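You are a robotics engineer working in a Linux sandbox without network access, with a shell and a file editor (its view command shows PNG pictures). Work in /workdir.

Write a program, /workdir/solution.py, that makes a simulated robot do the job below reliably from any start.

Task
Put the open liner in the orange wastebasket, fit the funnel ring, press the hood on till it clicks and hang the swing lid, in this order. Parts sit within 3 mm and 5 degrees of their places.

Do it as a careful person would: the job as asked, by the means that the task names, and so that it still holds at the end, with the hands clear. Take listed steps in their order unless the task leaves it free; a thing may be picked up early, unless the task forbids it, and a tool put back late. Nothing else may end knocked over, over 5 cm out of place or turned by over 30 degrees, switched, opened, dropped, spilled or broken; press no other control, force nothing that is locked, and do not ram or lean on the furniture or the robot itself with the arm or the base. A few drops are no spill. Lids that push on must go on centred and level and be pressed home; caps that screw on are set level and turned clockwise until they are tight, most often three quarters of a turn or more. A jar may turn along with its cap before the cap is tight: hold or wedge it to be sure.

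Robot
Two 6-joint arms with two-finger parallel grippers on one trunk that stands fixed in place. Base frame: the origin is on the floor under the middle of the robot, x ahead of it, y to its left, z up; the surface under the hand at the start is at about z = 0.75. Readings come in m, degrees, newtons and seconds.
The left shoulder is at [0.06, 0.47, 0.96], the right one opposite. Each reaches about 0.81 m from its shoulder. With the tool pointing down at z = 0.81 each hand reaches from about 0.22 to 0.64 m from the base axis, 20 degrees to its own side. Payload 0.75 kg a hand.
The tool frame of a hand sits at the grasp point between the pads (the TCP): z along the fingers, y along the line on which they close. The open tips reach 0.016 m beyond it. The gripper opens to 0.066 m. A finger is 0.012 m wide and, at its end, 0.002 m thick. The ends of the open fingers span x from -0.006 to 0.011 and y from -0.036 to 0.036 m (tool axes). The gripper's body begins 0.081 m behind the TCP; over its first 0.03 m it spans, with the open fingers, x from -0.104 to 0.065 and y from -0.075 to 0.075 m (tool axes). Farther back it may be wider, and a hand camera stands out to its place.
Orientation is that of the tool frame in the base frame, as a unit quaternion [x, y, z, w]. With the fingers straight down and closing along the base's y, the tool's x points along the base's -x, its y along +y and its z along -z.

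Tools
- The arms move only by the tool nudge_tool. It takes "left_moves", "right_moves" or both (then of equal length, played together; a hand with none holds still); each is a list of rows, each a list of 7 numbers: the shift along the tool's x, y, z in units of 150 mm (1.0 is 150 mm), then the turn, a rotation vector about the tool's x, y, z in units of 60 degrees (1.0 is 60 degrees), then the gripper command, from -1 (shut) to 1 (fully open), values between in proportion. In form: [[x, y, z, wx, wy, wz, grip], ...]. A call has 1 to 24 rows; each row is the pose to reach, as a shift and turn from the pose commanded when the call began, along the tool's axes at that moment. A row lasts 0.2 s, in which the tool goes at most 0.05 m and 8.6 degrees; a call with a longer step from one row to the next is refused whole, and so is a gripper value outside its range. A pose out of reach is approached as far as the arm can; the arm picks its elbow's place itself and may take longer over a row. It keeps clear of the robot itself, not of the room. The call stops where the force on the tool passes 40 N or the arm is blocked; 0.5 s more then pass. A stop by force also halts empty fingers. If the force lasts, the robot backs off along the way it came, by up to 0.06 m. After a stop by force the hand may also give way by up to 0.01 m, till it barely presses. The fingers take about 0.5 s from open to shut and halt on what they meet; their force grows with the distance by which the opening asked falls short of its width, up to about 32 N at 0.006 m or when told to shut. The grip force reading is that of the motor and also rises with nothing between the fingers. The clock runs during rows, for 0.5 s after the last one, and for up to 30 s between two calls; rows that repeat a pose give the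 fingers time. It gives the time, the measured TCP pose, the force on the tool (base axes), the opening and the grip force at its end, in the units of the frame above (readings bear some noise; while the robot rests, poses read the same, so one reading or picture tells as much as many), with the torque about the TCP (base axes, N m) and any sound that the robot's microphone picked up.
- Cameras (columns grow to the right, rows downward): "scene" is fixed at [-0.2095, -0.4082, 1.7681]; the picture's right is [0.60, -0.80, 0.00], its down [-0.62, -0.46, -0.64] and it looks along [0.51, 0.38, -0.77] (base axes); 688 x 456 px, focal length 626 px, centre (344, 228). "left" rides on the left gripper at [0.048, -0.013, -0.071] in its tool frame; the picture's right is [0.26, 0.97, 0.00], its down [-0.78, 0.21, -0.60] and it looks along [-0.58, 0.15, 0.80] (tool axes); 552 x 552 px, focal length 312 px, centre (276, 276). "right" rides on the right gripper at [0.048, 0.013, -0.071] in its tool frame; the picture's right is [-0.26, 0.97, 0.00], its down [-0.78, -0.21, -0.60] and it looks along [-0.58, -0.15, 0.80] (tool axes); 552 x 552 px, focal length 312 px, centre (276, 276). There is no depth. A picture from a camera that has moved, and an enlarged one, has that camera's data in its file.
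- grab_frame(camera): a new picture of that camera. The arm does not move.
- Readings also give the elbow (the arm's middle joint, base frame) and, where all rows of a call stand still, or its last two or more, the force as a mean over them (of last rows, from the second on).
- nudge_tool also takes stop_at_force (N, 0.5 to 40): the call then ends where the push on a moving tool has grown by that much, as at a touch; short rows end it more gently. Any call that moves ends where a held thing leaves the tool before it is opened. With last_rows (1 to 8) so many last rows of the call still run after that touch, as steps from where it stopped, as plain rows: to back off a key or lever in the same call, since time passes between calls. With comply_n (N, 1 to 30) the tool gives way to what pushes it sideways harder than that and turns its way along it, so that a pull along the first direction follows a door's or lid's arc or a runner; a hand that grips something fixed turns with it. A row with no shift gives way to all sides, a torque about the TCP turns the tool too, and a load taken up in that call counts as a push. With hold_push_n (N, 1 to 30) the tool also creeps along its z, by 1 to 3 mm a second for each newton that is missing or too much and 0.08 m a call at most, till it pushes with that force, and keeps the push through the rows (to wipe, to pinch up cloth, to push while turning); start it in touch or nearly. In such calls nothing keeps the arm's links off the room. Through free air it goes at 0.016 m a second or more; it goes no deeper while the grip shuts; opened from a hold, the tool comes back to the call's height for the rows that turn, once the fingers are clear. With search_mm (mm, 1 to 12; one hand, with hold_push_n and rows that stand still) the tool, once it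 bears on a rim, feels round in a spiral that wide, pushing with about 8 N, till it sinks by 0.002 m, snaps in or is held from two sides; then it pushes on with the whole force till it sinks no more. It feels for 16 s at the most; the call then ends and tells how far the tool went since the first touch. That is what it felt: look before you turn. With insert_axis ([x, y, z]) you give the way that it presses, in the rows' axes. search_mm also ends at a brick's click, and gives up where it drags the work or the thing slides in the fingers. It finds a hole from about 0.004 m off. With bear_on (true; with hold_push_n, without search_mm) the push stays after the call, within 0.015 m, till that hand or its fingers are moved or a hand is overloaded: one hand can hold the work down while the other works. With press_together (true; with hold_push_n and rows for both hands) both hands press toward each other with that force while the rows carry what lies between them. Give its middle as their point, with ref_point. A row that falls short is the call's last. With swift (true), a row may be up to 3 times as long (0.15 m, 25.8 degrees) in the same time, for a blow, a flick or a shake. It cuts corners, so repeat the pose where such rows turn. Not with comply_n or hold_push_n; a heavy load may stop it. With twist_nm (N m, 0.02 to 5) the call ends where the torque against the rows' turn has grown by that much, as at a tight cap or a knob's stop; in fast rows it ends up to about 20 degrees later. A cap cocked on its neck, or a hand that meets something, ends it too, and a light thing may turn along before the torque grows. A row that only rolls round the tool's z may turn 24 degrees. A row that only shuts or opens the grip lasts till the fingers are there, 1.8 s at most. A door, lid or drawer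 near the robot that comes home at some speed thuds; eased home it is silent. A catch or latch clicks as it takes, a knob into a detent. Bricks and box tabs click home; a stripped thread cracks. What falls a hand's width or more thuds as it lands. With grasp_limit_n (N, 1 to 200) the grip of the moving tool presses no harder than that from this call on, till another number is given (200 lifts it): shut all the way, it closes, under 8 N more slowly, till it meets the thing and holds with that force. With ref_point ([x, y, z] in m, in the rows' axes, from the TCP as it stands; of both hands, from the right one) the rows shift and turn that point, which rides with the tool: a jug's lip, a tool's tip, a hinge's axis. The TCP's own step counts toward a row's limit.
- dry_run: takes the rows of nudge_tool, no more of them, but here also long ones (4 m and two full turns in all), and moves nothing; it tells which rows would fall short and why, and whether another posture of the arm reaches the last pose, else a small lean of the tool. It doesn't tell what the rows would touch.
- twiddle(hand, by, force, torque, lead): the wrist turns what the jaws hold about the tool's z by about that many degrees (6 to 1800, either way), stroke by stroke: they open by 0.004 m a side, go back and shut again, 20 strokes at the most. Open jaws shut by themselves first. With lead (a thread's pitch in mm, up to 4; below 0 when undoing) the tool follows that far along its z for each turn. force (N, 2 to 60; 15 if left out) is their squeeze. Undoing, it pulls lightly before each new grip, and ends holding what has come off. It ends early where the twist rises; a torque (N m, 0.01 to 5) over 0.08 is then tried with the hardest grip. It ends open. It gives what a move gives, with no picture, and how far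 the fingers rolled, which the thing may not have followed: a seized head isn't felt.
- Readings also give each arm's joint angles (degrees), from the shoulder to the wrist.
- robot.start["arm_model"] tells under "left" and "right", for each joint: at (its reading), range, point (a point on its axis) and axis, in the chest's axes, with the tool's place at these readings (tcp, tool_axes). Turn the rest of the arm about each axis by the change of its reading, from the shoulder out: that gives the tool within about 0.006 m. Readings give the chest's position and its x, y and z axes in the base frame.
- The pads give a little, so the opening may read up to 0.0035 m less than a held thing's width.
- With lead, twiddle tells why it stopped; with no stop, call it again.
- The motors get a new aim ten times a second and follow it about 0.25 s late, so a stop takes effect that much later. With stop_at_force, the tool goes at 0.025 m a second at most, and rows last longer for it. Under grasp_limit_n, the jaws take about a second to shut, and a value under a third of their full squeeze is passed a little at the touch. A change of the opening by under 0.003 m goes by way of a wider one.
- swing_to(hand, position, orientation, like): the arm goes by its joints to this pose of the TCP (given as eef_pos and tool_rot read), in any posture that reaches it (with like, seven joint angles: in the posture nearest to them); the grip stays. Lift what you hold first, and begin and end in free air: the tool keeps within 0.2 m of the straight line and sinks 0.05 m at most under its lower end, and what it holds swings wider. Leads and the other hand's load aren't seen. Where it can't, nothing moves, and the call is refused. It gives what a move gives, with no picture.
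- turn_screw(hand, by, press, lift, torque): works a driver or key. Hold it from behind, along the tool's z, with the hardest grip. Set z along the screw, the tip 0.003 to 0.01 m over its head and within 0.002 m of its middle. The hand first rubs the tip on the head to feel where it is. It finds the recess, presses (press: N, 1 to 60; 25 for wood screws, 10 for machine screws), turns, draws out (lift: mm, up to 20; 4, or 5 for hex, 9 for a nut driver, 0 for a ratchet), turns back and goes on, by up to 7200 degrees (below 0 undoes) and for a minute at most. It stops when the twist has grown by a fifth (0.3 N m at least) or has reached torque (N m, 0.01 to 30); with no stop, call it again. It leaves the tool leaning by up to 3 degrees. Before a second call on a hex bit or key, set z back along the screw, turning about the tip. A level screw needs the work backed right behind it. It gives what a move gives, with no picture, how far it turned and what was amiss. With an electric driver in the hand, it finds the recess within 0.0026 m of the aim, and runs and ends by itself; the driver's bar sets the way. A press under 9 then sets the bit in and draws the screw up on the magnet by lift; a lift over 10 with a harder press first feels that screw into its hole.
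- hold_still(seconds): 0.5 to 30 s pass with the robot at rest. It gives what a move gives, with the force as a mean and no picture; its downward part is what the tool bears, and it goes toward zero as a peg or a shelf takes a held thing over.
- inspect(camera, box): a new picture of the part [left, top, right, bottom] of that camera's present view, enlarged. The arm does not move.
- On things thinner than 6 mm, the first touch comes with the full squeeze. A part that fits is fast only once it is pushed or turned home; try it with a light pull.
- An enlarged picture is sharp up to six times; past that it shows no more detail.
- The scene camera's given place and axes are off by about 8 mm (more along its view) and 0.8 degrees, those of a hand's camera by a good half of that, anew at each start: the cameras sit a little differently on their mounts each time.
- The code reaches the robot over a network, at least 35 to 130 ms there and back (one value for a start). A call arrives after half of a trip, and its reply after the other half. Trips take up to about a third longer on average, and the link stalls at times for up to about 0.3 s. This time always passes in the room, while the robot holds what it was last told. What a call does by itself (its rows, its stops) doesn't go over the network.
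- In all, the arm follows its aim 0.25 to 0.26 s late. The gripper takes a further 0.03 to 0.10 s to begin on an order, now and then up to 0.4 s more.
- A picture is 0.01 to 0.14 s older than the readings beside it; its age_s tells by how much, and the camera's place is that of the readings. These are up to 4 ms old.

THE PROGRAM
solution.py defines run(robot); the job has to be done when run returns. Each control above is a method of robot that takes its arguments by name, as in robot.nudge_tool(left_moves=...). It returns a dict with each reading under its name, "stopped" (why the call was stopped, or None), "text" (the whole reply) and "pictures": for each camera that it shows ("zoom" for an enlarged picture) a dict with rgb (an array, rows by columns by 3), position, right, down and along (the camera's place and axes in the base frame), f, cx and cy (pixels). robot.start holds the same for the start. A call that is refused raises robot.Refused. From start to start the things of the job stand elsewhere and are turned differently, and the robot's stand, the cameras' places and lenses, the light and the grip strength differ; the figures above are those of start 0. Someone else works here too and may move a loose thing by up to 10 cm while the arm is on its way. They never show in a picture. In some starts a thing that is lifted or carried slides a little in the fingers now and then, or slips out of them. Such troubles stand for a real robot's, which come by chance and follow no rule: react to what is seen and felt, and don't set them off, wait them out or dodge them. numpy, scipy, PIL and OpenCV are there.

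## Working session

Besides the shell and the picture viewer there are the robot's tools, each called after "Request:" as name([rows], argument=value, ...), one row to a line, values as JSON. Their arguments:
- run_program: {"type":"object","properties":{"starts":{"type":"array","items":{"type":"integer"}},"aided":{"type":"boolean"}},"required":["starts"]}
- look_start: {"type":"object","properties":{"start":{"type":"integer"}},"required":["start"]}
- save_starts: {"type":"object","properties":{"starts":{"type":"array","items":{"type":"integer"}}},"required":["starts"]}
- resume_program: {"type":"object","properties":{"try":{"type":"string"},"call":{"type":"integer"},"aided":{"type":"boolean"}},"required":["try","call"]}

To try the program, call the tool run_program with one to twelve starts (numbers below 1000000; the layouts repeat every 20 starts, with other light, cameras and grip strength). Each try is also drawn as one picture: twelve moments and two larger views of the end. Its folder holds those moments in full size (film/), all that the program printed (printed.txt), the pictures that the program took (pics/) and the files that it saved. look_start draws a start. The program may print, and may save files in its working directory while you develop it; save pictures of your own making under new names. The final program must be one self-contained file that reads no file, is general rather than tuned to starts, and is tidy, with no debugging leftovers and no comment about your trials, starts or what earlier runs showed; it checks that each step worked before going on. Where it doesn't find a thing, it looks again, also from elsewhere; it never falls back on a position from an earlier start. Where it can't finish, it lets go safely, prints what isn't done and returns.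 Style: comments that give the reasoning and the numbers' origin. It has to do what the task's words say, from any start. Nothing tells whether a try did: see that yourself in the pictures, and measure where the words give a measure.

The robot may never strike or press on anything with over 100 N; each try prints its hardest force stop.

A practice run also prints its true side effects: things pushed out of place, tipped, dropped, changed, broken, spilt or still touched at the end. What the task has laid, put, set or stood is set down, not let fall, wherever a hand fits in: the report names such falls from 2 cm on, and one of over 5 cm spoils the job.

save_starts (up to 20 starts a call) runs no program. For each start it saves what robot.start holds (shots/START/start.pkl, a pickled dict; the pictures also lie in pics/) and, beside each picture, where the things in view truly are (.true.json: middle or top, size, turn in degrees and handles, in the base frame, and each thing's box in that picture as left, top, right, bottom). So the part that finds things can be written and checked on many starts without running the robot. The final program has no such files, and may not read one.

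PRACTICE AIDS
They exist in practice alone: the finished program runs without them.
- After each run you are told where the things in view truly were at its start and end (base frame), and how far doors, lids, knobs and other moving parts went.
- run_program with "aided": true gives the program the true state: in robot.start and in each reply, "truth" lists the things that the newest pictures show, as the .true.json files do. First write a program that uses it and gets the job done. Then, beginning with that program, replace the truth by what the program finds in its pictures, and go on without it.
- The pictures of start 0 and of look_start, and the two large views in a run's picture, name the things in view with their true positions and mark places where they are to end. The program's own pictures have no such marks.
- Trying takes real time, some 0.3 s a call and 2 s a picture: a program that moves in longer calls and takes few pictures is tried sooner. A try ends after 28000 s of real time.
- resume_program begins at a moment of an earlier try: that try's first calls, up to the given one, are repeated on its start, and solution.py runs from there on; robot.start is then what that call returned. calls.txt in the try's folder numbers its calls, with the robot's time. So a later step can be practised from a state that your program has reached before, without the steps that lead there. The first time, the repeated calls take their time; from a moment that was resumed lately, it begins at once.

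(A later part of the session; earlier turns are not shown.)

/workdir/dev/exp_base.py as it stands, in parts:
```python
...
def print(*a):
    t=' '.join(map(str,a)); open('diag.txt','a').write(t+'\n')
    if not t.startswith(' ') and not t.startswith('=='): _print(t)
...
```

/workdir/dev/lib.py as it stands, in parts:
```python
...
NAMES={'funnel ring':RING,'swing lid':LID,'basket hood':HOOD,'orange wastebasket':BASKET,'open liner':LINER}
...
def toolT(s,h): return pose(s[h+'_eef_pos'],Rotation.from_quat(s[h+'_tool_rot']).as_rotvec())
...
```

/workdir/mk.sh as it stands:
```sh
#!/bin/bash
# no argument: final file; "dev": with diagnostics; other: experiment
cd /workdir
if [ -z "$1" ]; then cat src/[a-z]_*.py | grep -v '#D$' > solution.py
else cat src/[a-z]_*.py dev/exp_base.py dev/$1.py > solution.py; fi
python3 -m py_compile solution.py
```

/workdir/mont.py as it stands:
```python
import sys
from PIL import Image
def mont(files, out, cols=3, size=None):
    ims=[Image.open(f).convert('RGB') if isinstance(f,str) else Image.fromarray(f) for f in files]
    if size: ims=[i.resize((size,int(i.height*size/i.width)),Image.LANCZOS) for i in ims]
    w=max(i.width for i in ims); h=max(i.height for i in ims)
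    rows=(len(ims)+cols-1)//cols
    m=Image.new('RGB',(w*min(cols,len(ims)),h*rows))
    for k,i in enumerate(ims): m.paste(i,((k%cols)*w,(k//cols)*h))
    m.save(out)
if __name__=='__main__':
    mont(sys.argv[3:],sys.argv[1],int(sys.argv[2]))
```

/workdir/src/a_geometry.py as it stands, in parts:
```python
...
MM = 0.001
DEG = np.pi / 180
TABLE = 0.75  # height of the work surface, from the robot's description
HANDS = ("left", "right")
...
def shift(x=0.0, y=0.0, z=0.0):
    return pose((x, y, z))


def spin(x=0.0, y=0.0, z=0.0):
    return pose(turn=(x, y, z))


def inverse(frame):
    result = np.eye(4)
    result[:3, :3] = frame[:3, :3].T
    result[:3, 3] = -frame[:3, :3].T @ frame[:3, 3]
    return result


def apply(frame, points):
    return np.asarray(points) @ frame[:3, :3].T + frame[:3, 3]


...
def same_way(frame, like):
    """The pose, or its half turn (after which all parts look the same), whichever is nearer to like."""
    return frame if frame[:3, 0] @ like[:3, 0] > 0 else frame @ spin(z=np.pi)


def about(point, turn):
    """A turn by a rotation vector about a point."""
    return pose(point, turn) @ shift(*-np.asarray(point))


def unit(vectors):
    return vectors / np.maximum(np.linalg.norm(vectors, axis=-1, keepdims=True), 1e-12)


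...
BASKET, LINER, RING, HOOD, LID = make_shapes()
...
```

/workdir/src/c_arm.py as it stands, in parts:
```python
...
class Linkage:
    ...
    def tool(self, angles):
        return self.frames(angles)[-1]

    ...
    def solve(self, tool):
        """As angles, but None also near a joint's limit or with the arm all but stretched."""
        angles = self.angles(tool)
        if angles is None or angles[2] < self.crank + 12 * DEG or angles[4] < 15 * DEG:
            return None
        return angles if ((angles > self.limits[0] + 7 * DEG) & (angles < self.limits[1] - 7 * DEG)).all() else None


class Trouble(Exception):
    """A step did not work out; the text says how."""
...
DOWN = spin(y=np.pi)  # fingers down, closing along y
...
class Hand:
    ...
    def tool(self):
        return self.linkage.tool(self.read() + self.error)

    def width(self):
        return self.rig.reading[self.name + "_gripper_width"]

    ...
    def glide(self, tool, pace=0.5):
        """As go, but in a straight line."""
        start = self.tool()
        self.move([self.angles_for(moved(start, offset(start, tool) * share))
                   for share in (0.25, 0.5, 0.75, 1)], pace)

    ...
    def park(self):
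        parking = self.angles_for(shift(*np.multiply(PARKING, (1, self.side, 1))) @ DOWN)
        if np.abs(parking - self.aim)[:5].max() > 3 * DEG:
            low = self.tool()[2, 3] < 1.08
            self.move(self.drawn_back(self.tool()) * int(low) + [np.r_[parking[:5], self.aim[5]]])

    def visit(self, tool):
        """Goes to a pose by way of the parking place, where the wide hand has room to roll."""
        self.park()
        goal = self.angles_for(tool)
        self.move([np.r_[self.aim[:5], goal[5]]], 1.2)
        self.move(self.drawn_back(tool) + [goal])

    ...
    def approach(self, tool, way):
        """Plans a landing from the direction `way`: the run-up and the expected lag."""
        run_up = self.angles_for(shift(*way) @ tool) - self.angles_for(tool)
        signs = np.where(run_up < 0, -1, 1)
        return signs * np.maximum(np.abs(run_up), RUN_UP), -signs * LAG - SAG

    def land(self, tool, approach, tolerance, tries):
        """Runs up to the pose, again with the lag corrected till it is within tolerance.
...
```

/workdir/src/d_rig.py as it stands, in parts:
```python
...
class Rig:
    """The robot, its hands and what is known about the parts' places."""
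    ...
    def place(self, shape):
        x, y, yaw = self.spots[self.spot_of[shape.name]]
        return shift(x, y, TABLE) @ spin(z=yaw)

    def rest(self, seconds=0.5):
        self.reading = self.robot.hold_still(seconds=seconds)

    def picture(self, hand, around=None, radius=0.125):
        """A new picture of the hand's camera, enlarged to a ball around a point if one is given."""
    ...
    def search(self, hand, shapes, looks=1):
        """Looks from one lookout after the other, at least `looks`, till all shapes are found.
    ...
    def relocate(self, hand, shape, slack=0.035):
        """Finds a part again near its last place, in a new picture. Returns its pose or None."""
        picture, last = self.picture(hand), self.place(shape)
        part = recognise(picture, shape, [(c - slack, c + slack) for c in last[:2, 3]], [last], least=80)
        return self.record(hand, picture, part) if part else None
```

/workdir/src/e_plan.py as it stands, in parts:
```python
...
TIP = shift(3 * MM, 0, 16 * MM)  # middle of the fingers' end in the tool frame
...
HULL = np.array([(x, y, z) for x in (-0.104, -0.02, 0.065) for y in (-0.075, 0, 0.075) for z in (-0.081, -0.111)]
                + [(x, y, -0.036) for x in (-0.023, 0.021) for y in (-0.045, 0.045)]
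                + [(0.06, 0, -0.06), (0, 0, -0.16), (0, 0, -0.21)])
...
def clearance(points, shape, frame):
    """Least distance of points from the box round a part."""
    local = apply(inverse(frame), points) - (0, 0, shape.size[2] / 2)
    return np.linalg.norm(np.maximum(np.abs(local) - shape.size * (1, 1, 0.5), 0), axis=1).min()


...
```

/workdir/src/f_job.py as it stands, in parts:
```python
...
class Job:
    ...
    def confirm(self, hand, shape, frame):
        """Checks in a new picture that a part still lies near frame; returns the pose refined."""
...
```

```bash
cd /workdir; for r in 0 16 11 9; do echo "--- $r"; grep -v -e seen -e "confirm [01].[789]" -e "confirm 1" runs/014_start$r/diag.txt | cut -c1-150 | awk '/== funnel/{f=1} f' | head -42; done
```

```text
--- 0
== funnel ring right Pinch(point=(0, 56.6, 18.5), closing=90, slant=16, thickness=9.1, cost=0) lean 22 turn 26 109.0
  confirm 0.12/253 [0.2 -0.8 1.0 | -0.1 -0.1 -0.0]
  confirm 0.13/250 [-0.6 -1.3 0.7 | -0.4 -1.7 -2.1]
TROUBLE the funnel ring has been moved
== funnel ring right Pinch(point=(69.1, 0, 18.5), closing=0, slant=16, thickness=9.1, cost=2) lean 22 turn 30 158.7
  landed [0.3 -0.5 0.4 | -0.3 -0.1 -0.0]
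  width 0.0081 32.4
  support [['0.95/433', '0.87/270'], ['0.99/186', '0.79/113']] cam [-2.7 0.1 3.5 | 0.2 0.1 -0.1]
  in hand [-1.7 0.8 -3.7 | -0.2 3.3 0.0]  miss [-2.1 -0.8 11.5 | -0.0 0.9 -0.1] 0.0081
   TRUE funnel ring [ 1.  1. 81.] yaw 0.0 tilt 3 0  basket [0.395, 0.02, 0.825] -90.0
  landed [-0.8 -0.2 11.1 | 0.0 0.3 0.1]
  support [['0.96/434', '0.85/243'], ['0.99/189', '0.77/111']] cam [-1.9 -0.2 3.6 | 0.0 -0.2 -0.1]
  in hand [-2.1 0.8 -4.0 | -0.2 3.8 -0.1]  miss [-0.3 -0.7 8.1 | 0.3 0.9 -0.5] 0.0081
   TRUE funnel ring [ 0.  0. 80.] yaw 0.0 tilt 3 0  basket [0.395, 0.02, 0.825] -90.0
  landed [-0.8 0.4 11.5 | -0.0 -0.0 0.2]
  support [['0.95/433', '0.71/224'], ['0.99/190', '0.72/110']] cam [-1.8 -0.4 3.7 | -0.1 -0.2 -0.1]
  support [['0.93/432', '0.87/262'], ['0.96/190', '0.76/113']] cam [-3.5 0.2 3.3 | 0.1 0.1 0.1]
  in hand [-2.2 0.7 -4.7 | -0.4 4.1 -0.1]  miss [-2.0 0.2 12.3 | -0.2 0.2 0.5] 0.0081
   TRUE funnel ring [ 1. -1. 82.] yaw 1.0 tilt 2 0  basket [0.395, 0.02, 0.825] -90.0
  landed [0.8 0.7 13.3 | 0.0 -0.1 0.3]
  support [['0.96/433', '0.85/255'], ['0.98/194', '0.79/117']] cam [-2.2 -1.1 3.5 | -0.1 -0.1 -0.1]
  in hand [-2.4 0.7 -4.9 | -0.3 4.5 -0.2]  miss [1.1 0.2 11.3 | 0.2 0.4 -0.2] 0.0081
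   TRUE funnel ring [-1. -1. 83.] yaw 0.0 tilt 2 0  basket [0.395, 0.02, 0.825] -90.0
  landed [-0.1 -0.2 12.2 | -0.1 -0.1 -0.1]
  support [['0.93/433', '0.73/227'], ['0.99/195', '0.73/113']] cam [-1.7 -0.9 3.6 | -0.2 -0.3 -0.1]
  support [['0.92/433', '0.87/260'], ['0.99/195', '0.75/115']] cam [-3.1 -0.2 3.5 | 0.0 0.0 -0.0]
  in hand [-2.6 0.6 -5.6 | -0.3 4.8 -0.2]  miss [-1.7 0.5 11.7 | -0.1 0.3 0.2] 0.0081
   TRUE funnel ring [ 1. -1. 82.] yaw 0.0 tilt 3 0  basket [0.395, 0.02, 0.825] -90.0
  landed [-0.1 0.1 11.8 | -0.1 -0.1 0.1]
  support [['0.96/433', '0.83/236'], ['0.98/198', '0.80/115']] cam [-2.3 -0.7 3.3 | -0.1 -0.1 -0.1]
  in hand [-2.9 0.6 -5.8 | -0.2 5.4 -0.3]  miss [0.3 -0.3 9.0 | 0.1 0.6 -0.7] 0.0081
   TRUE funnel ring [ 0.  0. 81.] yaw 0.0 tilt 3 0  basket [0.395, 0.02, 0.825] -90.0
  landed [-0.2 0.3 12.0 | 0.0 -0.0 -0.1]
  support [['0.95/433', '0.71/228'], ['0.99/199', '0.74/114']] cam [-1.8 -0.6 3.6 | -0.2 -0.2 -0.0]
  support [['0.94/432', '0.88/258'], ['0.82/202', '0.76/115']] cam [-2.6 -0.3 3.7 | 0.0 0.1 0.1]
  in hand [-2.8 0.3 -7.0 | -0.4 5.7 -0.3]  miss [-1.1 0.9 13.3 | -0.2 0.1 0.6] 0.0081
   TRUE funnel ring [-0. -1. 83.] yaw 1.0 tilt 2 0  basket [0.395, 0.02, 0.825] -90.0
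  landed [-0.9 0.0 11.8 | -0.1 0.3 -0.1]
  support [['0.97/432', '0.73/244'], ['1.00/202', '0.78/111']] cam [-1.6 -0.8 3.4 | -0.2 -0.2 -0.1]
  support [['0.95/431', '0.88/265'], ['0.81/203', '0.77/115']] cam [-2.4 -0.6 3.3 | -0.0 0.1 0.0]
  in hand [-2.9 0.2 -7.4 | -0.5 5.9 -0.3]  miss [-1.7 -0.4 11.1 | -0.0 0.5 -0.1] 0.0081
   TRUE funnel ring [ 1. -0. 81.] yaw 0.0 tilt 3 0  basket [0.395, 0.02, 0.825] -90.0
--- 16
== funnel ring right Pinch(point=(69.1, 0, 18.5), closing=0, slant=16, thickness=9.1, cost=2) lean 18 turn 70 99.2
  landed [-1.1 1.4 0.0 | 0.1 0.0 -0.2]
  width 0.0086 31.6
  support [['0.22/429', '0.71/320'], ['0.39/181', '0.70/134']] cam [2.9 -5.3 -0.0 | -0.4 -0.1 -0.8]
  support [['0.89/431', '0.78/215'], ['0.90/197', '0.78/100']] cam [2.3 0.9 3.0 | 0.0 -0.1 -0.7]
  in hand [3.7 -1.4 -7.5 | -1.0 -6.8 0.0]  miss [1.5 -2.5 9.3 | -0.7 -4.4 0.7] 0.0079
   TRUE funnel ring [-0.   3.6 79. ] yaw 0.0 tilt 7 0  basket [0.32, 0.033, 0.825] 56.0
  landed [0.5 0.0 12.2 | 0.1 0.2 -0.1]
  support [['0.76/433', '0.85/279'], ['0.87/197', '0.95/85']] cam [-1.3 -0.5 1.4 | -0.1 0.3 -0.3]
  in hand [3.5 -1.5 -7.9 | -1.2 -6.9 -0.1]  miss [0.2 -0.1 12.1 | 0.0 -0.3 -0.7] 0.0079
   TRUE funnel ring [ 0.3  1.4 81. ] yaw 0.0 tilt 2 0  basket [0.32, 0.033, 0.825] 56.0
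  landed [0.9 0.1 11.3 | -0.2 -0.3 0.0]
  support [['0.71/433', '0.85/275'], ['0.86/199', '0.94/84']] cam [-1.8 -0.6 1.3 | -0.1 0.5 -0.3]
  in hand [3.6 -1.5 -8.1 | -1.2 -7.1 -0.1]  miss [1.1 0.1 10.8 | -0.3 -0.4 0.0] 0.0079
   TRUE funnel ring [-1.1  1.7 80. ] yaw 0.0 tilt 3 0  basket [0.32, 0.033, 0.825] 56.0
  landed [0.9 -0.3 12.7 | 0.1 0.0 0.1]
  support [['0.92/433', '0.85/274'], ['0.88/203', '0.98/92']] cam [1.6 1.8 3.5 | 0.3 0.1 -0.5]
  in hand [3.9 -1.6 -8.7 | -1.0 -7.4 0.1]  miss [1.2 -1.0 10.9 | 0.7 -0.3 0.5] 0.0079
   TRUE funnel ring [-1.1  1.7 80. ] yaw 1.0 tilt 3 0  basket [0.32, 0.033, 0.825] 56.0
  landed [0.4 0.1 11.6 | -0.1 -0.1 -0.1]
  support [['0.73/433', '0.85/280'], ['0.88/202', '0.95/85']] cam [-1.0 -0.3 1.5 | -0.1 0.3 -0.3]
  in hand [4.1 -1.5 -9.0 | -1.1 -7.9 -0.0]  miss [0.7 1.0 11.2 | -0.8 -0.6 -0.3] 0.0079
   TRUE funnel ring [-0.6  0.8 80. ] yaw 0.0 tilt 3 0  basket [0.32, 0.033, 0.825] 56.0
  landed [1.0 -0.3 11.8 | 0.1 -0.1 0.2]
  support [['0.85/434', '0.87/225'], ['0.85/220', '0.86/104']] cam [1.4 1.0 3.3 | 0.3 0.1 -0.5]
  in hand [5.9 -2.0 -13.4 | -1.3 -11.1 0.3]  miss [2.3 -1.8 7.6 | 0.4 -3.5 0.7] 0.0079
   TRUE funnel ring [-2.5  1.9 76. ] yaw 1.0 tilt 6 0  basket [0.32, 0.033, 0.825] 56.0
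  landed [-0.6 -0.7 13.0 | 0.1 0.3 0.4]
  support [['0.27/434', '0.78/263'], ['0.62/234', '0.98/100']] cam [2.1 -3.0 1.2 | -0.1 0.1 -0.6]
  support [['0.83/418', '0.95/170'], ['0.88/228', '0.86/116']] cam [2.2 1.9 3.4 | 0.3 -0.0 -0.6]
  in hand [9.6 -2.5 -18.7 | -1.3 -16.1 0.7]  miss [2.4 -2.0 6.0 | 0.1 -4.9 0.3] 0.0077
   TRUE funnel ring [-1.6  2.5 75. ] yaw 0.0 tilt 7 0  basket [0.321, 0.033, 0.825] 57.0
  landed [0.2 0.4 10.0 | 0.1 -0.2 -0.0]
  support [['0.89/415', '0.94/175'], ['0.90/250', '0.84/103']] cam [1.8 1.0 3.3 | 0.2 -0.0 -0.4]
  in hand [12.3 -2.5 -23.1 | -1.2 -20.0 0.6]  miss [1.9 0.9 4.5 | 0.0 -3.9 -0.2] 0.0077
   TRUE funnel ring [-0.8 -0.5 74. ] yaw -1.0 tilt 6 0  basket [0.321, 0.033, 0.825] 57.0
  landed [0.7 0.1 10.6 | 0.1 -0.2 0.1]
  support [['0.89/396', '0.93/185'], ['0.88/270', '0.78/108']] cam [1.8 1.7 3.6 | 0.3 -0.1 -0.3]
  in hand [16.4 -2.6 -26.5 | -1.2 -24.5 0.6]  miss [3.4 0.0 5.8 | 0.1 -4.8 0.1] 0.0073
   TRUE funnel ring [-2.8  0.6 75. ] yaw 0.0 tilt 7 0  basket [0.321, 0.033, 0.825] 57.0
  landed [0.6 -0.6 12.1 | -0.0 -0.0 -0.0]
  support [['0.60/434', '0.85/228'], ['0.45/276', '0.78/145']] cam [0.9 0.5 4.9 | 0.1 0.1 -0.0]
--- 11
== funnel ring right Pinch(point=(69.1, 0, 18.5), closing=0, slant=16, thickness=9.1, cost=2) lean 16 turn 99 113.3
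  landed [0.7 0.2 -0.7 | 0.0 -0.0 -0.0]
  width 0.0087 28.7
  support [['0.29/412', '0.57/342'], ['0.39/136', '0.49/114']] cam [-2.5 -1.1 -1.4 | 0.2 0.8 -1.2]
  support [['0.65/434', '0.83/206'], ['0.99/151', '0.66/145']] cam [4.3 -0.7 -1.2 | -0.0 -0.7 -0.2]
  support [['0.85/436', '0.92/146'], ['0.97/151', '0.73/83']] cam [-0.8 0.9 2.0 | 0.2 -0.0 0.3]
  in hand [-4.2 -0.1 -11.2 | -0.3 8.8 0.0]  miss [0.2 2.4 7.9 | 0.4 5.8 0.2] 0.008
   TRUE funnel ring [ 1.9  3.6 77. ] yaw 0.0 tilt 9 0  basket [0.397, 0.046, 0.825] 104.0
  landed [0.4 -0.7 12.6 | -0.1 0.0 -0.1]
  support [['0.86/436', '0.80/287'], ['0.98/143', '0.82/134']] cam [0.0 0.7 2.3 | 0.2 -0.1 0.2]
  in hand [-3.4 -1.1 -9.4 | -1.0 7.3 -0.3]  miss [1.2 -0.9 13.7 | -1.0 -1.3 -0.1] 0.0082
   TRUE funnel ring [ 1.  -0.2 83. ] yaw 0.0 tilt 2 0  basket [0.397, 0.046, 0.825] 104.0
  landed [-1.0 0.3 12.4 | -0.2 0.1 -0.1]
  support [['0.80/435', '0.82/268'], ['0.95/146', '0.96/93']] cam [3.6 -0.9 0.5 | -0.1 -0.6 -0.1]
  in hand [-3.8 -0.9 -9.7 | -0.9 7.7 -0.4]  miss [-2.0 0.6 12.4 | -0.4 0.3 0.2] 0.008
   TRUE funnel ring [-0.7  1.2 81. ] yaw 0.0 tilt 3 0  basket [0.397, 0.046, 0.825] 104.0
  landed [0.0 -1.1 13.9 | -0.2 -0.2 -0.1]
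  support [['0.83/435', '0.84/277'], ['0.95/147', '0.84/126']] cam [3.1 -0.7 0.6 | -0.0 -0.5 -0.2]
  in hand [-4.0 -1.0 -10.4 | -0.9 8.1 -0.3]  miss [0.0 -0.9 13.4 | -0.2 0.4 -0.3] 0.008
   TRUE funnel ring [ 1.  -0.2 81. ] yaw -1.0 tilt 3 0  basket [0.397, 0.046, 0.825] 104.0
  landed [-1.4 -0.3 12.6 | -0.1 -0.1 0.0]
  support [['0.82/435', '0.86/268'], ['0.97/150', '0.96/93']] cam [2.8 -0.8 0.4 | -0.1 -0.5 -0.1]
  in hand [-4.4 -0.9 -10.7 | -0.9 8.6 -0.3]  miss [-2.1 -0.5 11.3 | 0.0 0.3 -0.0] 0.008
   TRUE funnel ring [-1.   0.2 80. ] yaw 0.0 tilt 3 0  basket [0.397, 0.046, 0.825] 104.0
  landed [-0.6 -0.2 12.0 | 0.3 -0.2 -0.2]
  support [['0.80/435', '0.85/247'], ['0.96/152', '0.91/118']] cam [3.0 -1.3 0.2 | -0.1 -0.5 -0.2]
  in hand [-4.5 -0.9 -11.4 | -0.9 8.9 -0.3]  miss [-0.7 -0.0 10.9 | 0.2 0.5 -0.2] 0.008
   TRUE funnel ring [ 0.  0. 79.] yaw 0.0 tilt 3 0  basket [0.397, 0.046, 0.825] 104.0
  landed [-0.3 0.6 12.7 | 0.1 -0.2 0.2]
  support [['0.81/435', '0.85/255'], ['0.95/152', '0.87/119']] cam [2.9 -0.9 0.6 | -0.1 -0.4 -0.1]
  in hand [-4.5 -1.0 -11.6 | -1.0 9.1 -0.3]  miss [-0.2 0.8 12.1 | 0.1 -0.0 0.1] 0.008
   TRUE funnel ring [ 0.2  1.  80. ] yaw 0.0 tilt 3 0  basket [0.397, 0.046, 0.825] 104.0
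  landed [-0.8 1.6 6.4 | 0.3 0.3 0.1]
  support [['0.80/435', '0.91/180'], ['0.97/155', '0.97/89']] cam [2.2 -1.5 0.4 | -0.2 -0.4 -0.1]
  in hand [-4.9 -0.9 -12.0 | -1.1 9.6 -0.3]  miss [-1.4 1.5 4.4 | 0.2 0.7 -0.1] 0.008
   TRUE funnel ring [-0.5  2.2 74. ] yaw 0.0 tilt 4 0  basket [0.397, 0.046, 0.825] 104.0
  landed [-0.1 -0.6 12.7 | 0.1 -0.1 -0.3]
  support [['0.83/435', '0.82/275'], ['0.96/157', '0.82/124']] cam [2.8 -0.5 0.6 | -0.0 -0.4 -0.1]
  in hand [-5.0 -1.0 -12.5 | -0.9 9.9 -0.3]  miss [-0.2 -0.4 13.2 | 0.2 0.4 -0.2] 0.008
   TRUE funnel ring [ 1.  -0.2 81. ] yaw 0.0 tilt 3 0  basket [0.397, 0.046, 0.825] 104.0
  lowered [-0.3 -1.6 1.6 | -0.2 0.5 -0.1] [1.4, 1.6, 3.7]
  support [['0.74/435', '0.94/178'], ['0.99/155', '0.96/92']] cam [2.3 -0.6 0.5 | -0.1 -0.4 -0.1]
--- 9
== funnel ring right Pinch(point=(0, 56.6, 18.5), closing=90, slant=16, thickness=9.1, cost=0) lean 16 turn 78 111.7
  landed [-0.7 -0.6 -0.2 | -0.1 0.1 -0.0]
  width 0.0086 32.8
  !! 68 nudge_tool None stopped in row 9 (right hand): the held thing left the tool; the commanded pose is now the measured one
TROUBLE the right arm was stopped: stopped in row 9 (right hand): the held thing left the tool; the commanded pose is now the measured one
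cpu 24
```

```bash
cd /workdir/dev; cat > held.py <<'E'
from lib import *
def held(run,lo=0,hi=999):
    log=pickle.load(open(glob.glob(f'/workdir/runs/{run}/log.pkl')[0],'rb'))
    for i,(n,kw,r) in enumerate(log):
        if 'left_eef_pos' not in r or not lo<=i<=hi: continue
        for h in HANDS:
            if h+'_moves' in kw:
                T=toolT(r,h); near=[(np.linalg.norm(np.array(t['centre'])-T[:3,3]),t) for t in r.get('truth',[]) if t['name'] in NAMES and 'waste' not in t['name']]
                t=min(near,key=lambda e:e[0])[1] if near else None
                print(i,'%.1f'%r['time_s'],h[0],len(kw[h+'_moves']),(T[:3,3]/MM).round(),'w%.1f'%(r[h+'_gripper_width']/MM),'g%.0f'%r[h+'_grasp_force'],np.round(r[h+'_contact_force']),t and (t['name'][-5:],apply(inverse(T),t['centre']).round(3)*1000,t.get('tilt')),r.get('heard') or '',(r['stopped'] or '')[:50])
if __name__=='__main__': held(sys.argv[1],*map(int,sys.argv[2:]))
E
python3 held.py 014_start9 62 70; for r in 2 5 7 8; do echo "--- $r"; grep -v -e "confirm [01].[789]" -e "confirm 1" ../runs/014_start$r/diag.txt | cut -c1-130 | awk '/== /{f=1} f' | head -14; done
```

```text
63 137.6 r 9 [ 355. -157.  786.] w39.0 g0 [1. 2. 4.] (' ring', array([ 1., 56., 40.]), 0)  
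64 140.0 r 9 [ 357. -159.  784.] w39.0 g0 [0. 0. 3.] (' ring', array([ 4., 55., 39.]), 0)  
65 142.3 r 9 [ 356. -160.  784.] w39.0 g0 [-0. -0.  2.] (' ring', array([ 3., 55., 39.]), 0)  
67 144.1 r 4 [ 357. -160.  784.] w8.6 g33 [ 0. -2.  3.] (' ring', array([ 3., 55., 37.]), 0)  
68 146.3 r 13 [ 356. -160.  873.] w0.0 g26 [1. 0. 4.] (' ring', array([ -0.,  47., 128.]), 0)  stopped in row 9 (right hand): the held thing left
--- 2
== liner left Pinch(point=(0, 46.5, 114), closing=90, slant=0, thickness=1.5, cost=0) lean 40 turn -3 45.5
  seen right wastebasket 6 [-0.1 2.4 -3.6 | -0.1 -0.6 0.2]
TROUBLE the liner is not where it was
  seen left liner 3 [-2.0 4.1 3.9 | 0.3 1.5 -0.0]
  seen right wastebasket 6 [0.9 -2.0 -1.8 | -0.2 0.1 -0.1]
== liner left Pinch(point=(0, 46.5, 114), closing=90, slant=0, thickness=1.5, cost=0) lean 40 turn -3 84.3
  seen right wastebasket 6 [-0.3 1.5 -1.1 | -0.1 -0.3 0.1]
  seen left liner 3 [-0.1 0.7 2.6 | -0.1 -0.2 0.2]
  landed [0.1 0.7 -1.7 | 0.1 -0.1 0.0]
  width 0.0014 32.8
  support [['0.83/186', '0.90/272'], ['0.86/116', '0.00/0']] cam [-0.7 1.8 4.9 | 0.1 -0.3 0.3]
  hanging [3.3 48.8 197.1 | 21.1 0.8 5.7]
  landed [-0.6 -0.4 1.8 | -0.1 -0.0 -0.3]
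  support [['0.54/96', '0.65/280'], ['0.71/103', '0.60/132']] cam [-3.5 -1.8 5.8 | 0.1 -1.2 0.5]
--- 5
== liner left Pinch(point=(0, 46.5, 114), closing=90, slant=0, thickness=1.5, cost=0) lean 48 turn 39 43.4
  seen right wastebasket 2 [1.1 -0.5 -0.5 | -0.3 -0.9 0.1]
TROUBLE the liner is not where it was
  seen left liner 0 [-0.8 -0.5 1.0 | 0.2 0.0 0.0]
  seen right wastebasket 2 [0.3 -0.8 -4.6 | -0.2 -0.6 -0.2]
== liner left Pinch(point=(0, 46.5, 114), closing=90, slant=0, thickness=1.5, cost=0) lean 48 turn 39 87.6
  seen right wastebasket 2 [0.4 0.5 -0.2 | -0.2 -0.1 -0.8]
TROUBLE the liner is not where it was
  seen left liner 0 [-0.6 -0.5 1.2 | 0.0 -0.0 -0.0]
  seen right wastebasket 2 [1.0 -1.4 -3.8 | -0.3 -0.7 0.1]
== liner left Pinch(point=(0, 46.5, 114), closing=90, slant=0, thickness=1.5, cost=0) lean 48 turn 39 131.0
  seen right wastebasket 2 [0.8 -0.4 -1.0 | 0.1 0.1 -0.5]
TROUBLE the liner is not where it was
  seen left liner 0 [-0.6 0.1 1.3 | 0.1 -0.0 -0.0]
--- 7
== liner left Pinch(point=(0, 46.5, 114), closing=90, slant=0, thickness=1.5, cost=0) lean 40 turn -1 46.9
  seen right wastebasket 1 [-0.5 -2.8 -0.8 | 0.2 -0.1 -0.2]
  seen left liner 2 [-0.9 -0.7 5.0 | 0.1 -0.0 0.2]
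  landed [-0.0 0.1 -0.5 | -0.2 -0.3 -0.0]
  width 0.0015 24.7
  support [['0.85/197', '0.97/279'], ['0.90/119', '0.00/0']] cam [2.5 4.2 0.1 | -0.6 1.2 -1.3]
  hanging [-0.3 44.9 196.2 | 19.7 -0.2 2.7]
TROUBLE a pose is out of the left hand's reach
cpu 22
--- 8
== liner left Pinch(point=(0, 46.5, 114), closing=90, slant=0, thickness=1.5, cost=0) lean 24 turn -24 46.1
  seen right wastebasket 4 [-1.5 0.0 -2.7 | 0.8 0.5 -0.7]
  seen left liner 2 [0.4 0.8 4.1 | 0.3 -0.3 0.2]
  landed [0.2 -0.4 -1.3 | -0.0 -0.2 0.1]
  width 0.0016 29.9
  support [['0.82/225', '0.94/245'], ['1.00/75', '0.00/0']] cam [7.5 2.0 -11.7 | -0.5 2.1 -1.8]
  hanging [11.8 31.5 200.0 | 21.4 -0.3 4.2]
TROUBLE a pose is out of the left hand's reach
cpu 21
```

```bash
cd /workdir; ls runs/014_start5/pics | grep png | tr '\n' ' '; python3 - <<'E'
from mont import mont
import glob
f=sorted(glob.glob('runs/014_start5/pics/*left.png'))[4:6]+sorted(glob.glob('runs/014_start2/pics/*.png'))[15:19]
print(f); mont(f,'v/m.png',3,460)
E
grep -v -e "confirm [01].[789]" -e "confirm 1" runs/014_start2/diag.txt | cut -c1-130 | sed -n '28,40p'
```

```text
000_left.png 000_right.png 000_scene.png 005_left.png 008_left.png 010_left.png 014_right.png 017_right.png 019_right.png 026_right.png 031_left.png 037_left.png 039_left.png 043_right.png 046_right.png 051_right.png 057_left.png 062_left.png 065_left.png 069_right.png 071_right.png 076_right.png 081_left.png 086_left.png 088_left.png 092_right.png 094_right.png 098_right.png 101_right.png 103_right.png 107_right.png 110_right.png 112_right.png 116_right.png 119_right.png 121_right.png 126_left.png 131_right.png 133_right.png 137_right.png 145_zoom.png 146_right.png 150_zoom.png 151_right.png 157_zoom.png 158_right.png 166_zoom.png 167_right.png 173_zoom.png 174_right.png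 181_zoom.png 182_right.png 189_zoom.png 190_right.png ['runs/014_start5/pics/031_left.png', 'runs/014_start5/pics/037_left.png', 'runs/014_start2/pics/052_right.png', 'runs/014_start2/pics/057_left.png', 'runs/014_start2/pics/059_left.png', 'runs/014_start2/pics/064_left.png']
   TRUE liner [ -1.3  -4.9 -13. ] yaw  tilt  0 0.886 basket [0.435, -0.025, 0.825] -86.0
== funnel ring right Pinch(point=(0, 56.6, 18.5), closing=90, slant=16, thickness=9.1, cost=0) lean 18 turn 29 144.6
TROUBLE there is no place from which to watch the basket
  seen right funnel ring 4 [2.5 -0.8 1.7 | -0.4 -0.1 -0.1]
  seen right wastebasket 7 [-0.0 0.0 -4.3 | 0.2 0.5 0.0]
== funnel ring right Pinch(point=(0, 56.6, 18.5), closing=90, slant=16, thickness=9.1, cost=0) lean 22 turn 33 159.2
TROUBLE the basket is not where it was
  seen right funnel ring 4 [1.3 0.5 2.4 | -0.4 -0.1 -0.2]
  seen right wastebasket 7 [0.3 -0.2 -5.1 | -0.0 -0.8 0.8]
== funnel ring right Pinch(point=(0, 56.6, 18.5), closing=90, slant=16, thickness=9.1, cost=0) lean 22 turn 34 189.1
TROUBLE the basket is not where it was
  seen right funnel ring 4 [0.7 -0.2 1.8 | -0.4 -0.1 0.1]
  seen right wastebasket 7 [0.1 -0.1 -3.8 | 0.0 0.4 -0.4]
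```

View /workdir/v/m.png

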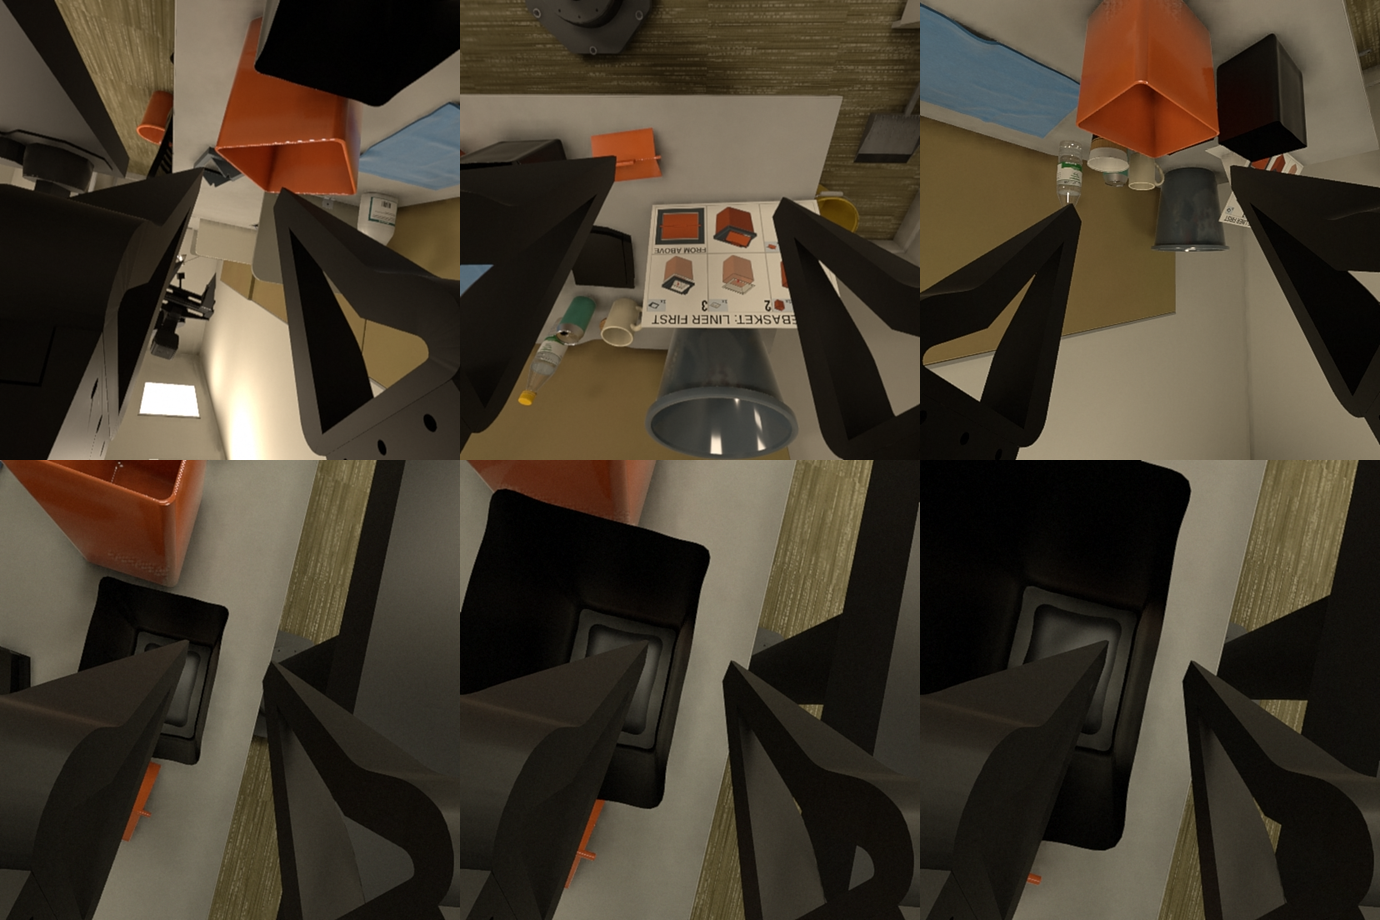

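```bash
cd /workdir; cat > dev/exp8.py <<'E'
def T(rig,name):
    t=[t for t in rig.reading['truth'] if t['name']==name]
    return t[0] if t else None
def choose(hand,src,cands,obst):
    best=None
    for grip,c0 in cands:
        a=hand.linkage.solve(src@grip)
        if a is None or hand.linkage.solve(shift(z=.1)@src@grip) is None or hand.linkage.solve(src@grip@shift(z=-.1)) is None: continue
        hull=apply(src@grip,HULL); room=min([hull[:,2].min()-TABLE]+[clearance(hull,*o) for o in obst])
        c=c0-min(room,.03)*100+abs(a[3])*.3+abs(a[5])*.05+max(0,hull[:,0].max()-src[0,3]-.08)*30+2*(src@grip@hand.mount)[2,2]
        if best is None or c<best[0]: best=(c,grip)
    return best[1]
def trial(rig,hand,shape,name,make,opening,obst,extra=None):
    job=Job.__new__(Job); job.rig=rig
    for k in range(3):
        src=rig.place(shape); grip=choose(hand,src,make(),obst)
        hand.opening=opening
        hand.visit(src@grip@shift(z=-.1))
        p=rig.relocate(hand,shape)
        try:
            if p is None: raise Trouble('x')
            src=same_way(p,src)
            hand.glide(src@grip@shift(z=-.03)); src=job.confirm(hand,shape,src)
            ap=hand.approach(src@grip,-.01*(src@grip)[:3,2]); ap[0][[0,3,4,5]]*=.4
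            hand.land(src@grip,ap,1.0*MM,3); src=job.confirm(hand,shape,src); break
        except Trouble:
            hand.glide(hand.tool()@shift(z=-.05)); rig.search(hand,[shape])
    hand.grip(0); start=hand.tool(); c0=apply(inverse(start),T(rig,name)['centre']); R0=(inverse(start)@src)[:3,:3]
    def rep(tag):
        t=T(rig,name)
        if t: print('  ',tag,'w %.1f'%(hand.width()/MM),'dz %.0f'%((hand.tool()-start)[2,3]/MM),'centre moved in part axes',(R0.T@(apply(inverse(hand.tool()),t['centre'])-c0)/MM).round(),'tilt',t.get('tilt'),'tip',(apply(inverse(src)@start@TIP,(0,0,0))/MM).round())
    rep('shut')
    try:
        hand.glide(shift(z=.06)@start,.25); rep('up'); hand.glide(shift(z=.13)@start,.5); rep('up')
        rig.rest(10); rep('10s'); rig.picture(hand)
        if extra: extra(hand,src,grip,rep)
        hand.glide(shift(z=.045)@start); hand.glide(shift(z=-.001)@start,.1)
    except Trouble as e: print('  lost',e); rep('lost')
    hand.grip(opening); hand.glide(hand.tool()@shift(z=-.04)); hand.park()
    rig.search(hand,[shape])
def main(robot):
    rig = Rig(robot)
    rig.search(rig.right,[RING,HOOD,BASKET],looks=2); rig.search(rig.left,[LINER,BASKET],looks=2)
    x=rig.place(RING)[0,3]; k=int(np.argmin(np.abs(np.array([.42,.381,.405,.473])-x)))
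    for phi,depth,h,half0 in [[(38,16,58.1,0),(10,4.5,58.1,0)],[(38,16,70.6,90),(30,10,58.1,0)],[(32,12,58.1,0),(42,16,58.1,0)],[(34,13,70.6,90),(6,4,58.1,0)]][k]:
        print('== ring',phi,depth,h)
        make=lambda:[(spin(z=(half+half0)*DEG)@shift(0,h*MM,23.75*MM)@spin(x=-phi*DEG)@spin(z=flip)@DOWN@shift(z=depth*MM)@inverse(TIP),0) for half in (0,180) for flip in (0,np.pi)]
        trial(rig,rig.right,RING,'funnel ring',make,.022,[(HOOD,rig.place(HOOD)),(BASKET,rig.place(BASKET))])
    def slants(hand,src,grip,rep):
        t=hand.tool(); tip=apply(t@TIP,(0,0,-.009)); out=unit((src@grip@TIP)[:3,3]-src[:3,3])@src[:3,1]
        for s in (15,30,40):
            g=about(tip,src[:3,0]*np.sign(out)*s*DEG)@t
            if hand.linkage.solve(g) is not None: hand.glide(g,.4); rep('slant %d'%s)
        hand.glide(t,.4)
    for px,z,ex in [[(0,114,slants),(45,114,None)],[(40,118,None),(30,114,None)],[(48,120,None),(0,105,None)],[(45,110,slants),(51,116,None)]][k]:
        print('== liner',px,z)
        make=lambda:[(spin(z=half*DEG)@shift(sx*px*MM,46.5*MM,z*MM)@spin(z=flip)@DOWN@inverse(TIP),0) for half in (0,180) for flip in (0,np.pi) for sx in (1,-1)]
        trial(rig,rig.left,LINER,'open liner',make,.028,[(BASKET,rig.place(BASKET))],ex)
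E
./mk.sh exp8
```

```text
(no output)
```

Request:
run_program(starts=[9,16,2,11], aided=true)

```text
start 9: the program ran to its end; ended at 245 s after 108 calls; force stops 0; side effects: none; picture: runs/015_start9/film.png
truly, at the start (base frame, m): open liner middle [0.37, 0.205, 0.808]; desk bin top [0.419, 0.024, 0.754], turned -14.0 degrees; funnel ring middle [0.42, -0.158, 0.762], turned 89.0 degrees; swing lid middle [0.352, 0.397, 0.772], turned 107.0 degrees; basket hood middle [0.442, -0.411, 0.778], turned 9.0 degrees; orange wastebasket middle [0.419, 0.024, 0.825], turned -14.0 degrees; paper cup middle [0.67, 0.12, 0.806], turned -90.0 degrees; spare bin bag middle [0.612, 0.276, 0.757]
truly, at the end (base frame, m): open liner middle [0.361, 0.199, 0.808]; funnel ring middle [0.405, -0.147, 0.762], turned 89.0 degrees; swing lid middle [0.352, 0.397, 0.772], turned 107.0 degrees; basket hood middle [0.442, -0.411, 0.778], turned 9.0 degrees; basket leaflet middle [0.518, 0.571, 0.857], turned -89.0 degrees
cpu 18

start 16: the program crashed; ended at 100 s after 41 calls; force stops 0; side effects: none; picture: runs/015_start16/film.png
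truly, at the start (base frame, m): open liner middle [0.32, 0.205, 0.808]; desk bin top [0.32, 0.033, 0.754], turned 56.0 degrees; funnel ring middle [0.381, -0.215, 0.762], turned 166.0 degrees; swing lid middle [0.296, 0.324, 0.772], turned 1.0 degrees; basket hood middle [0.364, -0.389, 0.778], turned 6.0 degrees; orange wastebasket middle [0.32, 0.033, 0.825], turned 56.0 degrees; paper cup middle [0.62, 0.12, 0.806], turned -90.0 degrees
truly, at the end (base frame, m): open liner middle [0.32, 0.205, 0.808]; desk bin top [0.32, 0.033, 0.754], turned 56.0 degrees; funnel ring middle [0.381, -0.215, 0.762], turned 166.0 degrees; swing lid middle [0.296, 0.324, 0.772], turned 1.0 degrees; basket hood middle [0.364, -0.389, 0.778], turned 6.0 degrees; basket leaflet middle [0.422, 0.571, 0.857], turned -99.0 degrees
cpu 12
Traceback (most recent call last):
  File "solution.py", line 1250, in run
    try: main(robot)
         ~~~~^^^^^^^
  File "solution.py", line 1307, in main
    trial(rig,rig.right,RING,'funnel ring',make,.022,[(HOOD,rig.place(HOOD)),(BASKET,rig.place(BASKET))])
    ~~~~~^^^^^^^^^^^^^^^^^^^^^^^^^^^^^^^^^^^^^^^^^^^^^^^^^^^^^^^^^^^^^^^^^^^^^^^^^^^^^^^^^^^^^^^^^^^^^^^^
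  File "solution.py", line 1298, in trial
    hand.grip(opening); hand.glide(hand.tool()@shift(z=-.04)); hand.park()
                        ~~~~~~~~~~^^^^^^^^^^^^^^^^^^^^^^^^^^^
  File "solution.py", line 634, in glide
    self.move([self.angles_for(moved(start, offset(start, tool) * share))
    ~~~~~~~~~^^^^^^^^^^^^^^^^^^^^^^^^^^^^^^^^^^^^^^^^^^^^^^^^^^^^^^^^^^^^
  File "solution.py", line 626, in move
    raise Trouble(f"the {self.name} arm was stopped: {stopped}")
<run_path>.Trouble: the right arm was stopped: fell short

start 2: the program ran to its end; ended at 253 s after 113 calls; force stops 0; side effects: none; picture: runs/015_start2/film.png
truly, at the start (base frame, m): open liner middle [0.37, 0.155, 0.808]; funnel ring middle [0.405, -0.25, 0.762], turned -119.0 degrees; swing lid middle [0.414, 0.287, 0.772], turned -8.0 degrees; basket hood middle [0.413, -0.466, 0.778], turned 66.0 degrees; orange wastebasket middle [0.445, -0.03, 0.825], turned -90.0 degrees; paper cup middle [0.67, 0.07, 0.806], turned -90.0 degrees; spare bin bag middle [0.612, 0.226, 0.757]; sponge middle [0.65, -0.39, 0.766]
truly, at the end (base frame, m): open liner middle [0.362, 0.151, 0.808]; funnel ring middle [0.409, -0.244, 0.762], turned -120.0 degrees; swing lid middle [0.414, 0.287, 0.772], turned -8.0 degrees; basket hood middle [0.413, -0.466, 0.778], turned 66.0 degrees; basket leaflet middle [0.524, 0.526, 0.857], turned -88.0 degrees
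cpu 21

start 11: the program ran to its end; ended at 258 s after 113 calls; force stops 0; side effects: none; picture: runs/015_start11/film.png
truly, at the start (base frame, m): open liner middle [0.42, 0.205, 0.808]; desk bin top [0.397, 0.046, 0.754], turned 104.0 degrees; funnel ring middle [0.473, -0.162, 0.762], turned 5.0 degrees; swing lid middle [0.373, 0.481, 0.772], turned -87.0 degrees; basket hood middle [0.427, -0.326, 0.778], turned -89.0 degrees; orange wastebasket middle [0.397, 0.046, 0.825], turned 104.0 degrees; spare bin bag middle [0.662, 0.276, 0.757]; paper cup middle [0.72, 0.12, 0.806], turned -90.0 degrees; basket leaflet middle [0.541, 0.566, 0.857], turned -92.0 degrees
truly, at the end (base frame, m): open liner middle [0.432, 0.219, 0.808]; desk bin top [0.397, 0.046, 0.754], turned 104.0 degrees; funnel ring middle [0.474, -0.154, 0.762], turned 3.0 degrees; swing lid middle [0.373, 0.481, 0.772], turned -87.0 degrees; basket hood middle [0.422, -0.411, 0.778], turned -91.0 degrees
truly, parts that move: spray bottle trigger turns from 0 (shut) to 20 (open) degrees: -0 at the start, -0 to -0 on the way, -0 at the end
cpu 20
```

```bash
cd /workdir; for r in 9 16 2 11; do echo "--- $r"; grep -v -e seen -e confirm runs/015_start$r/diag.txt | sed 's/centre moved in part axes//' | cut -c1-150; done
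```

```text
--- 9
== ring 38 16 58.1
   shut w 4.9 dz 0  [0. 0. 0.] tilt 1 tip [ 1. 46. 13.]
   up w 3.8 dz 55  [ -1.   4. -10.] tilt 13 tip [ 1. 46. 13.]
   up w 3.8 dz 122  [ -1.   4. -11.] tilt 13 tip [ 1. 46. 13.]
   10s w 3.8 dz 125  [ -1.   4. -10.] tilt 14 tip [ 1. 46. 13.]
== ring 10 4.5 58.1
   shut w 8.7 dz 0  [0. 0. 0.] tilt 0 tip [ 1. 56. 19.]
   up w 8.1 dz 52  [ 0.  1. -6.] tilt 7 tip [ 1. 56. 19.]
   up w 8.1 dz 121  [ 0.  1. -6.] tilt 7 tip [ 1. 56. 19.]
   10s w 8.1 dz 124  [-0.  1. -6.] tilt 7 tip [ 1. 56. 19.]
== liner 0 114
   shut w 1.6 dz 0  [0. 0. 0.] tilt None tip [ -0.  47. 114.]
   up w 1.6 dz 53  [  2.  23. -13.] tilt None tip [ -0.  47. 114.]
   up w 1.6 dz 123  [  1.  24. -13.] tilt None tip [ -0.  47. 114.]
   10s w 1.6 dz 126  [  1.  24. -13.] tilt None tip [ -0.  47. 114.]
   slant 15 w 1.6 dz 127  [ 2. 17. -9.] tilt None tip [ -0.  47. 114.]
   slant 30 w 1.6 dz 126  [ 1.  4. -3.] tilt None tip [ -0.  47. 114.]
   slant 40 w 1.6 dz 125  [ 3.  2. -2.] tilt None tip [ -0.  47. 114.]
== liner 45 114
   shut w 1.6 dz 0  [0. 0. 0.] tilt None tip [-44.  46. 113.]
   up w 1.6 dz 52  [-2.  3. -7.] tilt None tip [-44.  46. 113.]
   up w 1.6 dz 121  [-1.  5. -7.] tilt None tip [-44.  46. 113.]
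   10s w 1.6 dz 125  [-3.  3. -7.] tilt None tip [-44.  46. 113.]
cpu 18
--- 16
== ring 38 16 70.6
   shut w 0.0 dz 0  [0. 0. 0.] tilt 0 tip [ 78. 263. 373.]
   up w 0.0 dz 57  [ -4.   4. -61.] tilt 0 tip [ 78. 263. 373.]
  lost the right arm was stopped: fell short
   lost w 0.0 dz 93  [ -6.   9. -99.] tilt 0 tip [ 78. 263. 373.]
cpu 12
--- 2
== ring 32 12 58.1
   shut w 6.8 dz 0  [0. 0. 0.] tilt 0 tip [ 3. 50. 13.]
   up w 4.4 dz 55  [ -1.   8. -19.] tilt 21 tip [ 3. 50. 13.]
   up w 4.4 dz 123  [ -1.   9. -18.] tilt 22 tip [ 3. 50. 13.]
   10s w 4.1 dz 125  [ -1.   9. -18.] tilt 22 tip [ 3. 50. 13.]
== ring 42 16 58.1
   shut w 4.8 dz 0  [0. 0. 0.] tilt 0 tip [ 1. 47. 12.]
   up w 3.7 dz 55  [-0.  3. -7.] tilt 9 tip [ 1. 47. 12.]
   up w 3.7 dz 123  [-1.  3. -6.] tilt 9 tip [ 1. 47. 12.]
   10s w 3.7 dz 126  [-0.  3. -7.] tilt 10 tip [ 1. 47. 12.]
== liner 48 120
   shut w 1.4 dz 0  [0. 0. 0.] tilt None tip [-48.  47. 120.]
   up w 1.4 dz 50  [ 2.  1. -3.] tilt None tip [-48.  47. 120.]
   up w 1.4 dz 121  [ 3.  2. -2.] tilt None tip [-48.  47. 120.]
   10s w 1.4 dz 125  [ 2.  1. -3.] tilt None tip [-48.  47. 120.]
== liner 0 105
   shut w 1.7 dz 0  [0. 0. 0.] tilt None tip [  0.  46. 103.]
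   up w 1.7 dz 53  [  4.  22. -13.] tilt None tip [  0.  46. 103.]
   up w 1.7 dz 121  [  3.  20. -12.] tilt None tip [  0.  46. 103.]
   10s w 1.7 dz 124  [  3.  21. -12.] tilt None tip [  0.  46. 103.]
cpu 21
--- 11
== ring 34 13 70.6
   shut w 6.7 dz 0  [0. 0. 0.] tilt 0 tip [-62.  -0.  14.]
   up w 4.6 dz 51  [-10.   0. -23.] tilt 22 tip [-62.  -0.  14.]
   up w 4.6 dz 120  [-10.   1. -23.] tilt 23 tip [-62.  -0.  14.]
   10s w 4.6 dz 123  [-10.   0. -23.] tilt 22 tip [-62.  -0.  14.]
== ring 6 4 58.1
   shut w 8.6 dz 0  [0. 0. 0.] tilt 0 tip [ -1. -57.  20.]
   up w 8.2 dz 48  [ 0. -1. -4.] tilt 4 tip [ -1. -57.  20.]
   up w 8.2 dz 116  [-0. -0. -4.] tilt 4 tip [ -1. -57.  20.]
   10s w 8.2 dz 120  [-1. -1. -4.] tilt 4 tip [ -1. -57.  20.]
== liner 45 110
   shut w 1.3 dz 0  [0. 0. 0.] tilt None tip [ 44.  46. 108.]
   up w 1.3 dz 52  [ 3. -4.  0.] tilt None tip [ 44.  46. 108.]
   up w 1.3 dz 123  [ 3. -3.  1.] tilt None tip [ 44.  46. 108.]
   10s w 1.3 dz 126  [ 3. -3.  0.] tilt None tip [ 44.  46. 108.]
   slant 15 w 1.3 dz 126  [ 10. -10.   0.] tilt None tip [ 44.  46. 108.]
   slant 30 w 1.3 dz 124  [ 12. -12.   1.] tilt None tip [ 44.  46. 108.]
   slant 40 w 1.3 dz 125  [ 15. -13.   1.] tilt None tip [ 44.  46. 108.]
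== liner 51 116
   shut w 1.5 dz 0  [0. 0. 0.] tilt None tip [ 48.  45. 114.]
   up w 1.5 dz 53  [ 3. -4. -1.] tilt None tip [ 48.  45. 114.]
   up w 1.5 dz 122  [ 3. -3. -1.] tilt None tip [ 48.  45. 114.]
   10s w 1.5 dz 126  [ 3. -4. -1.] tilt None tip [ 48.  45. 114.]
cpu 20
```

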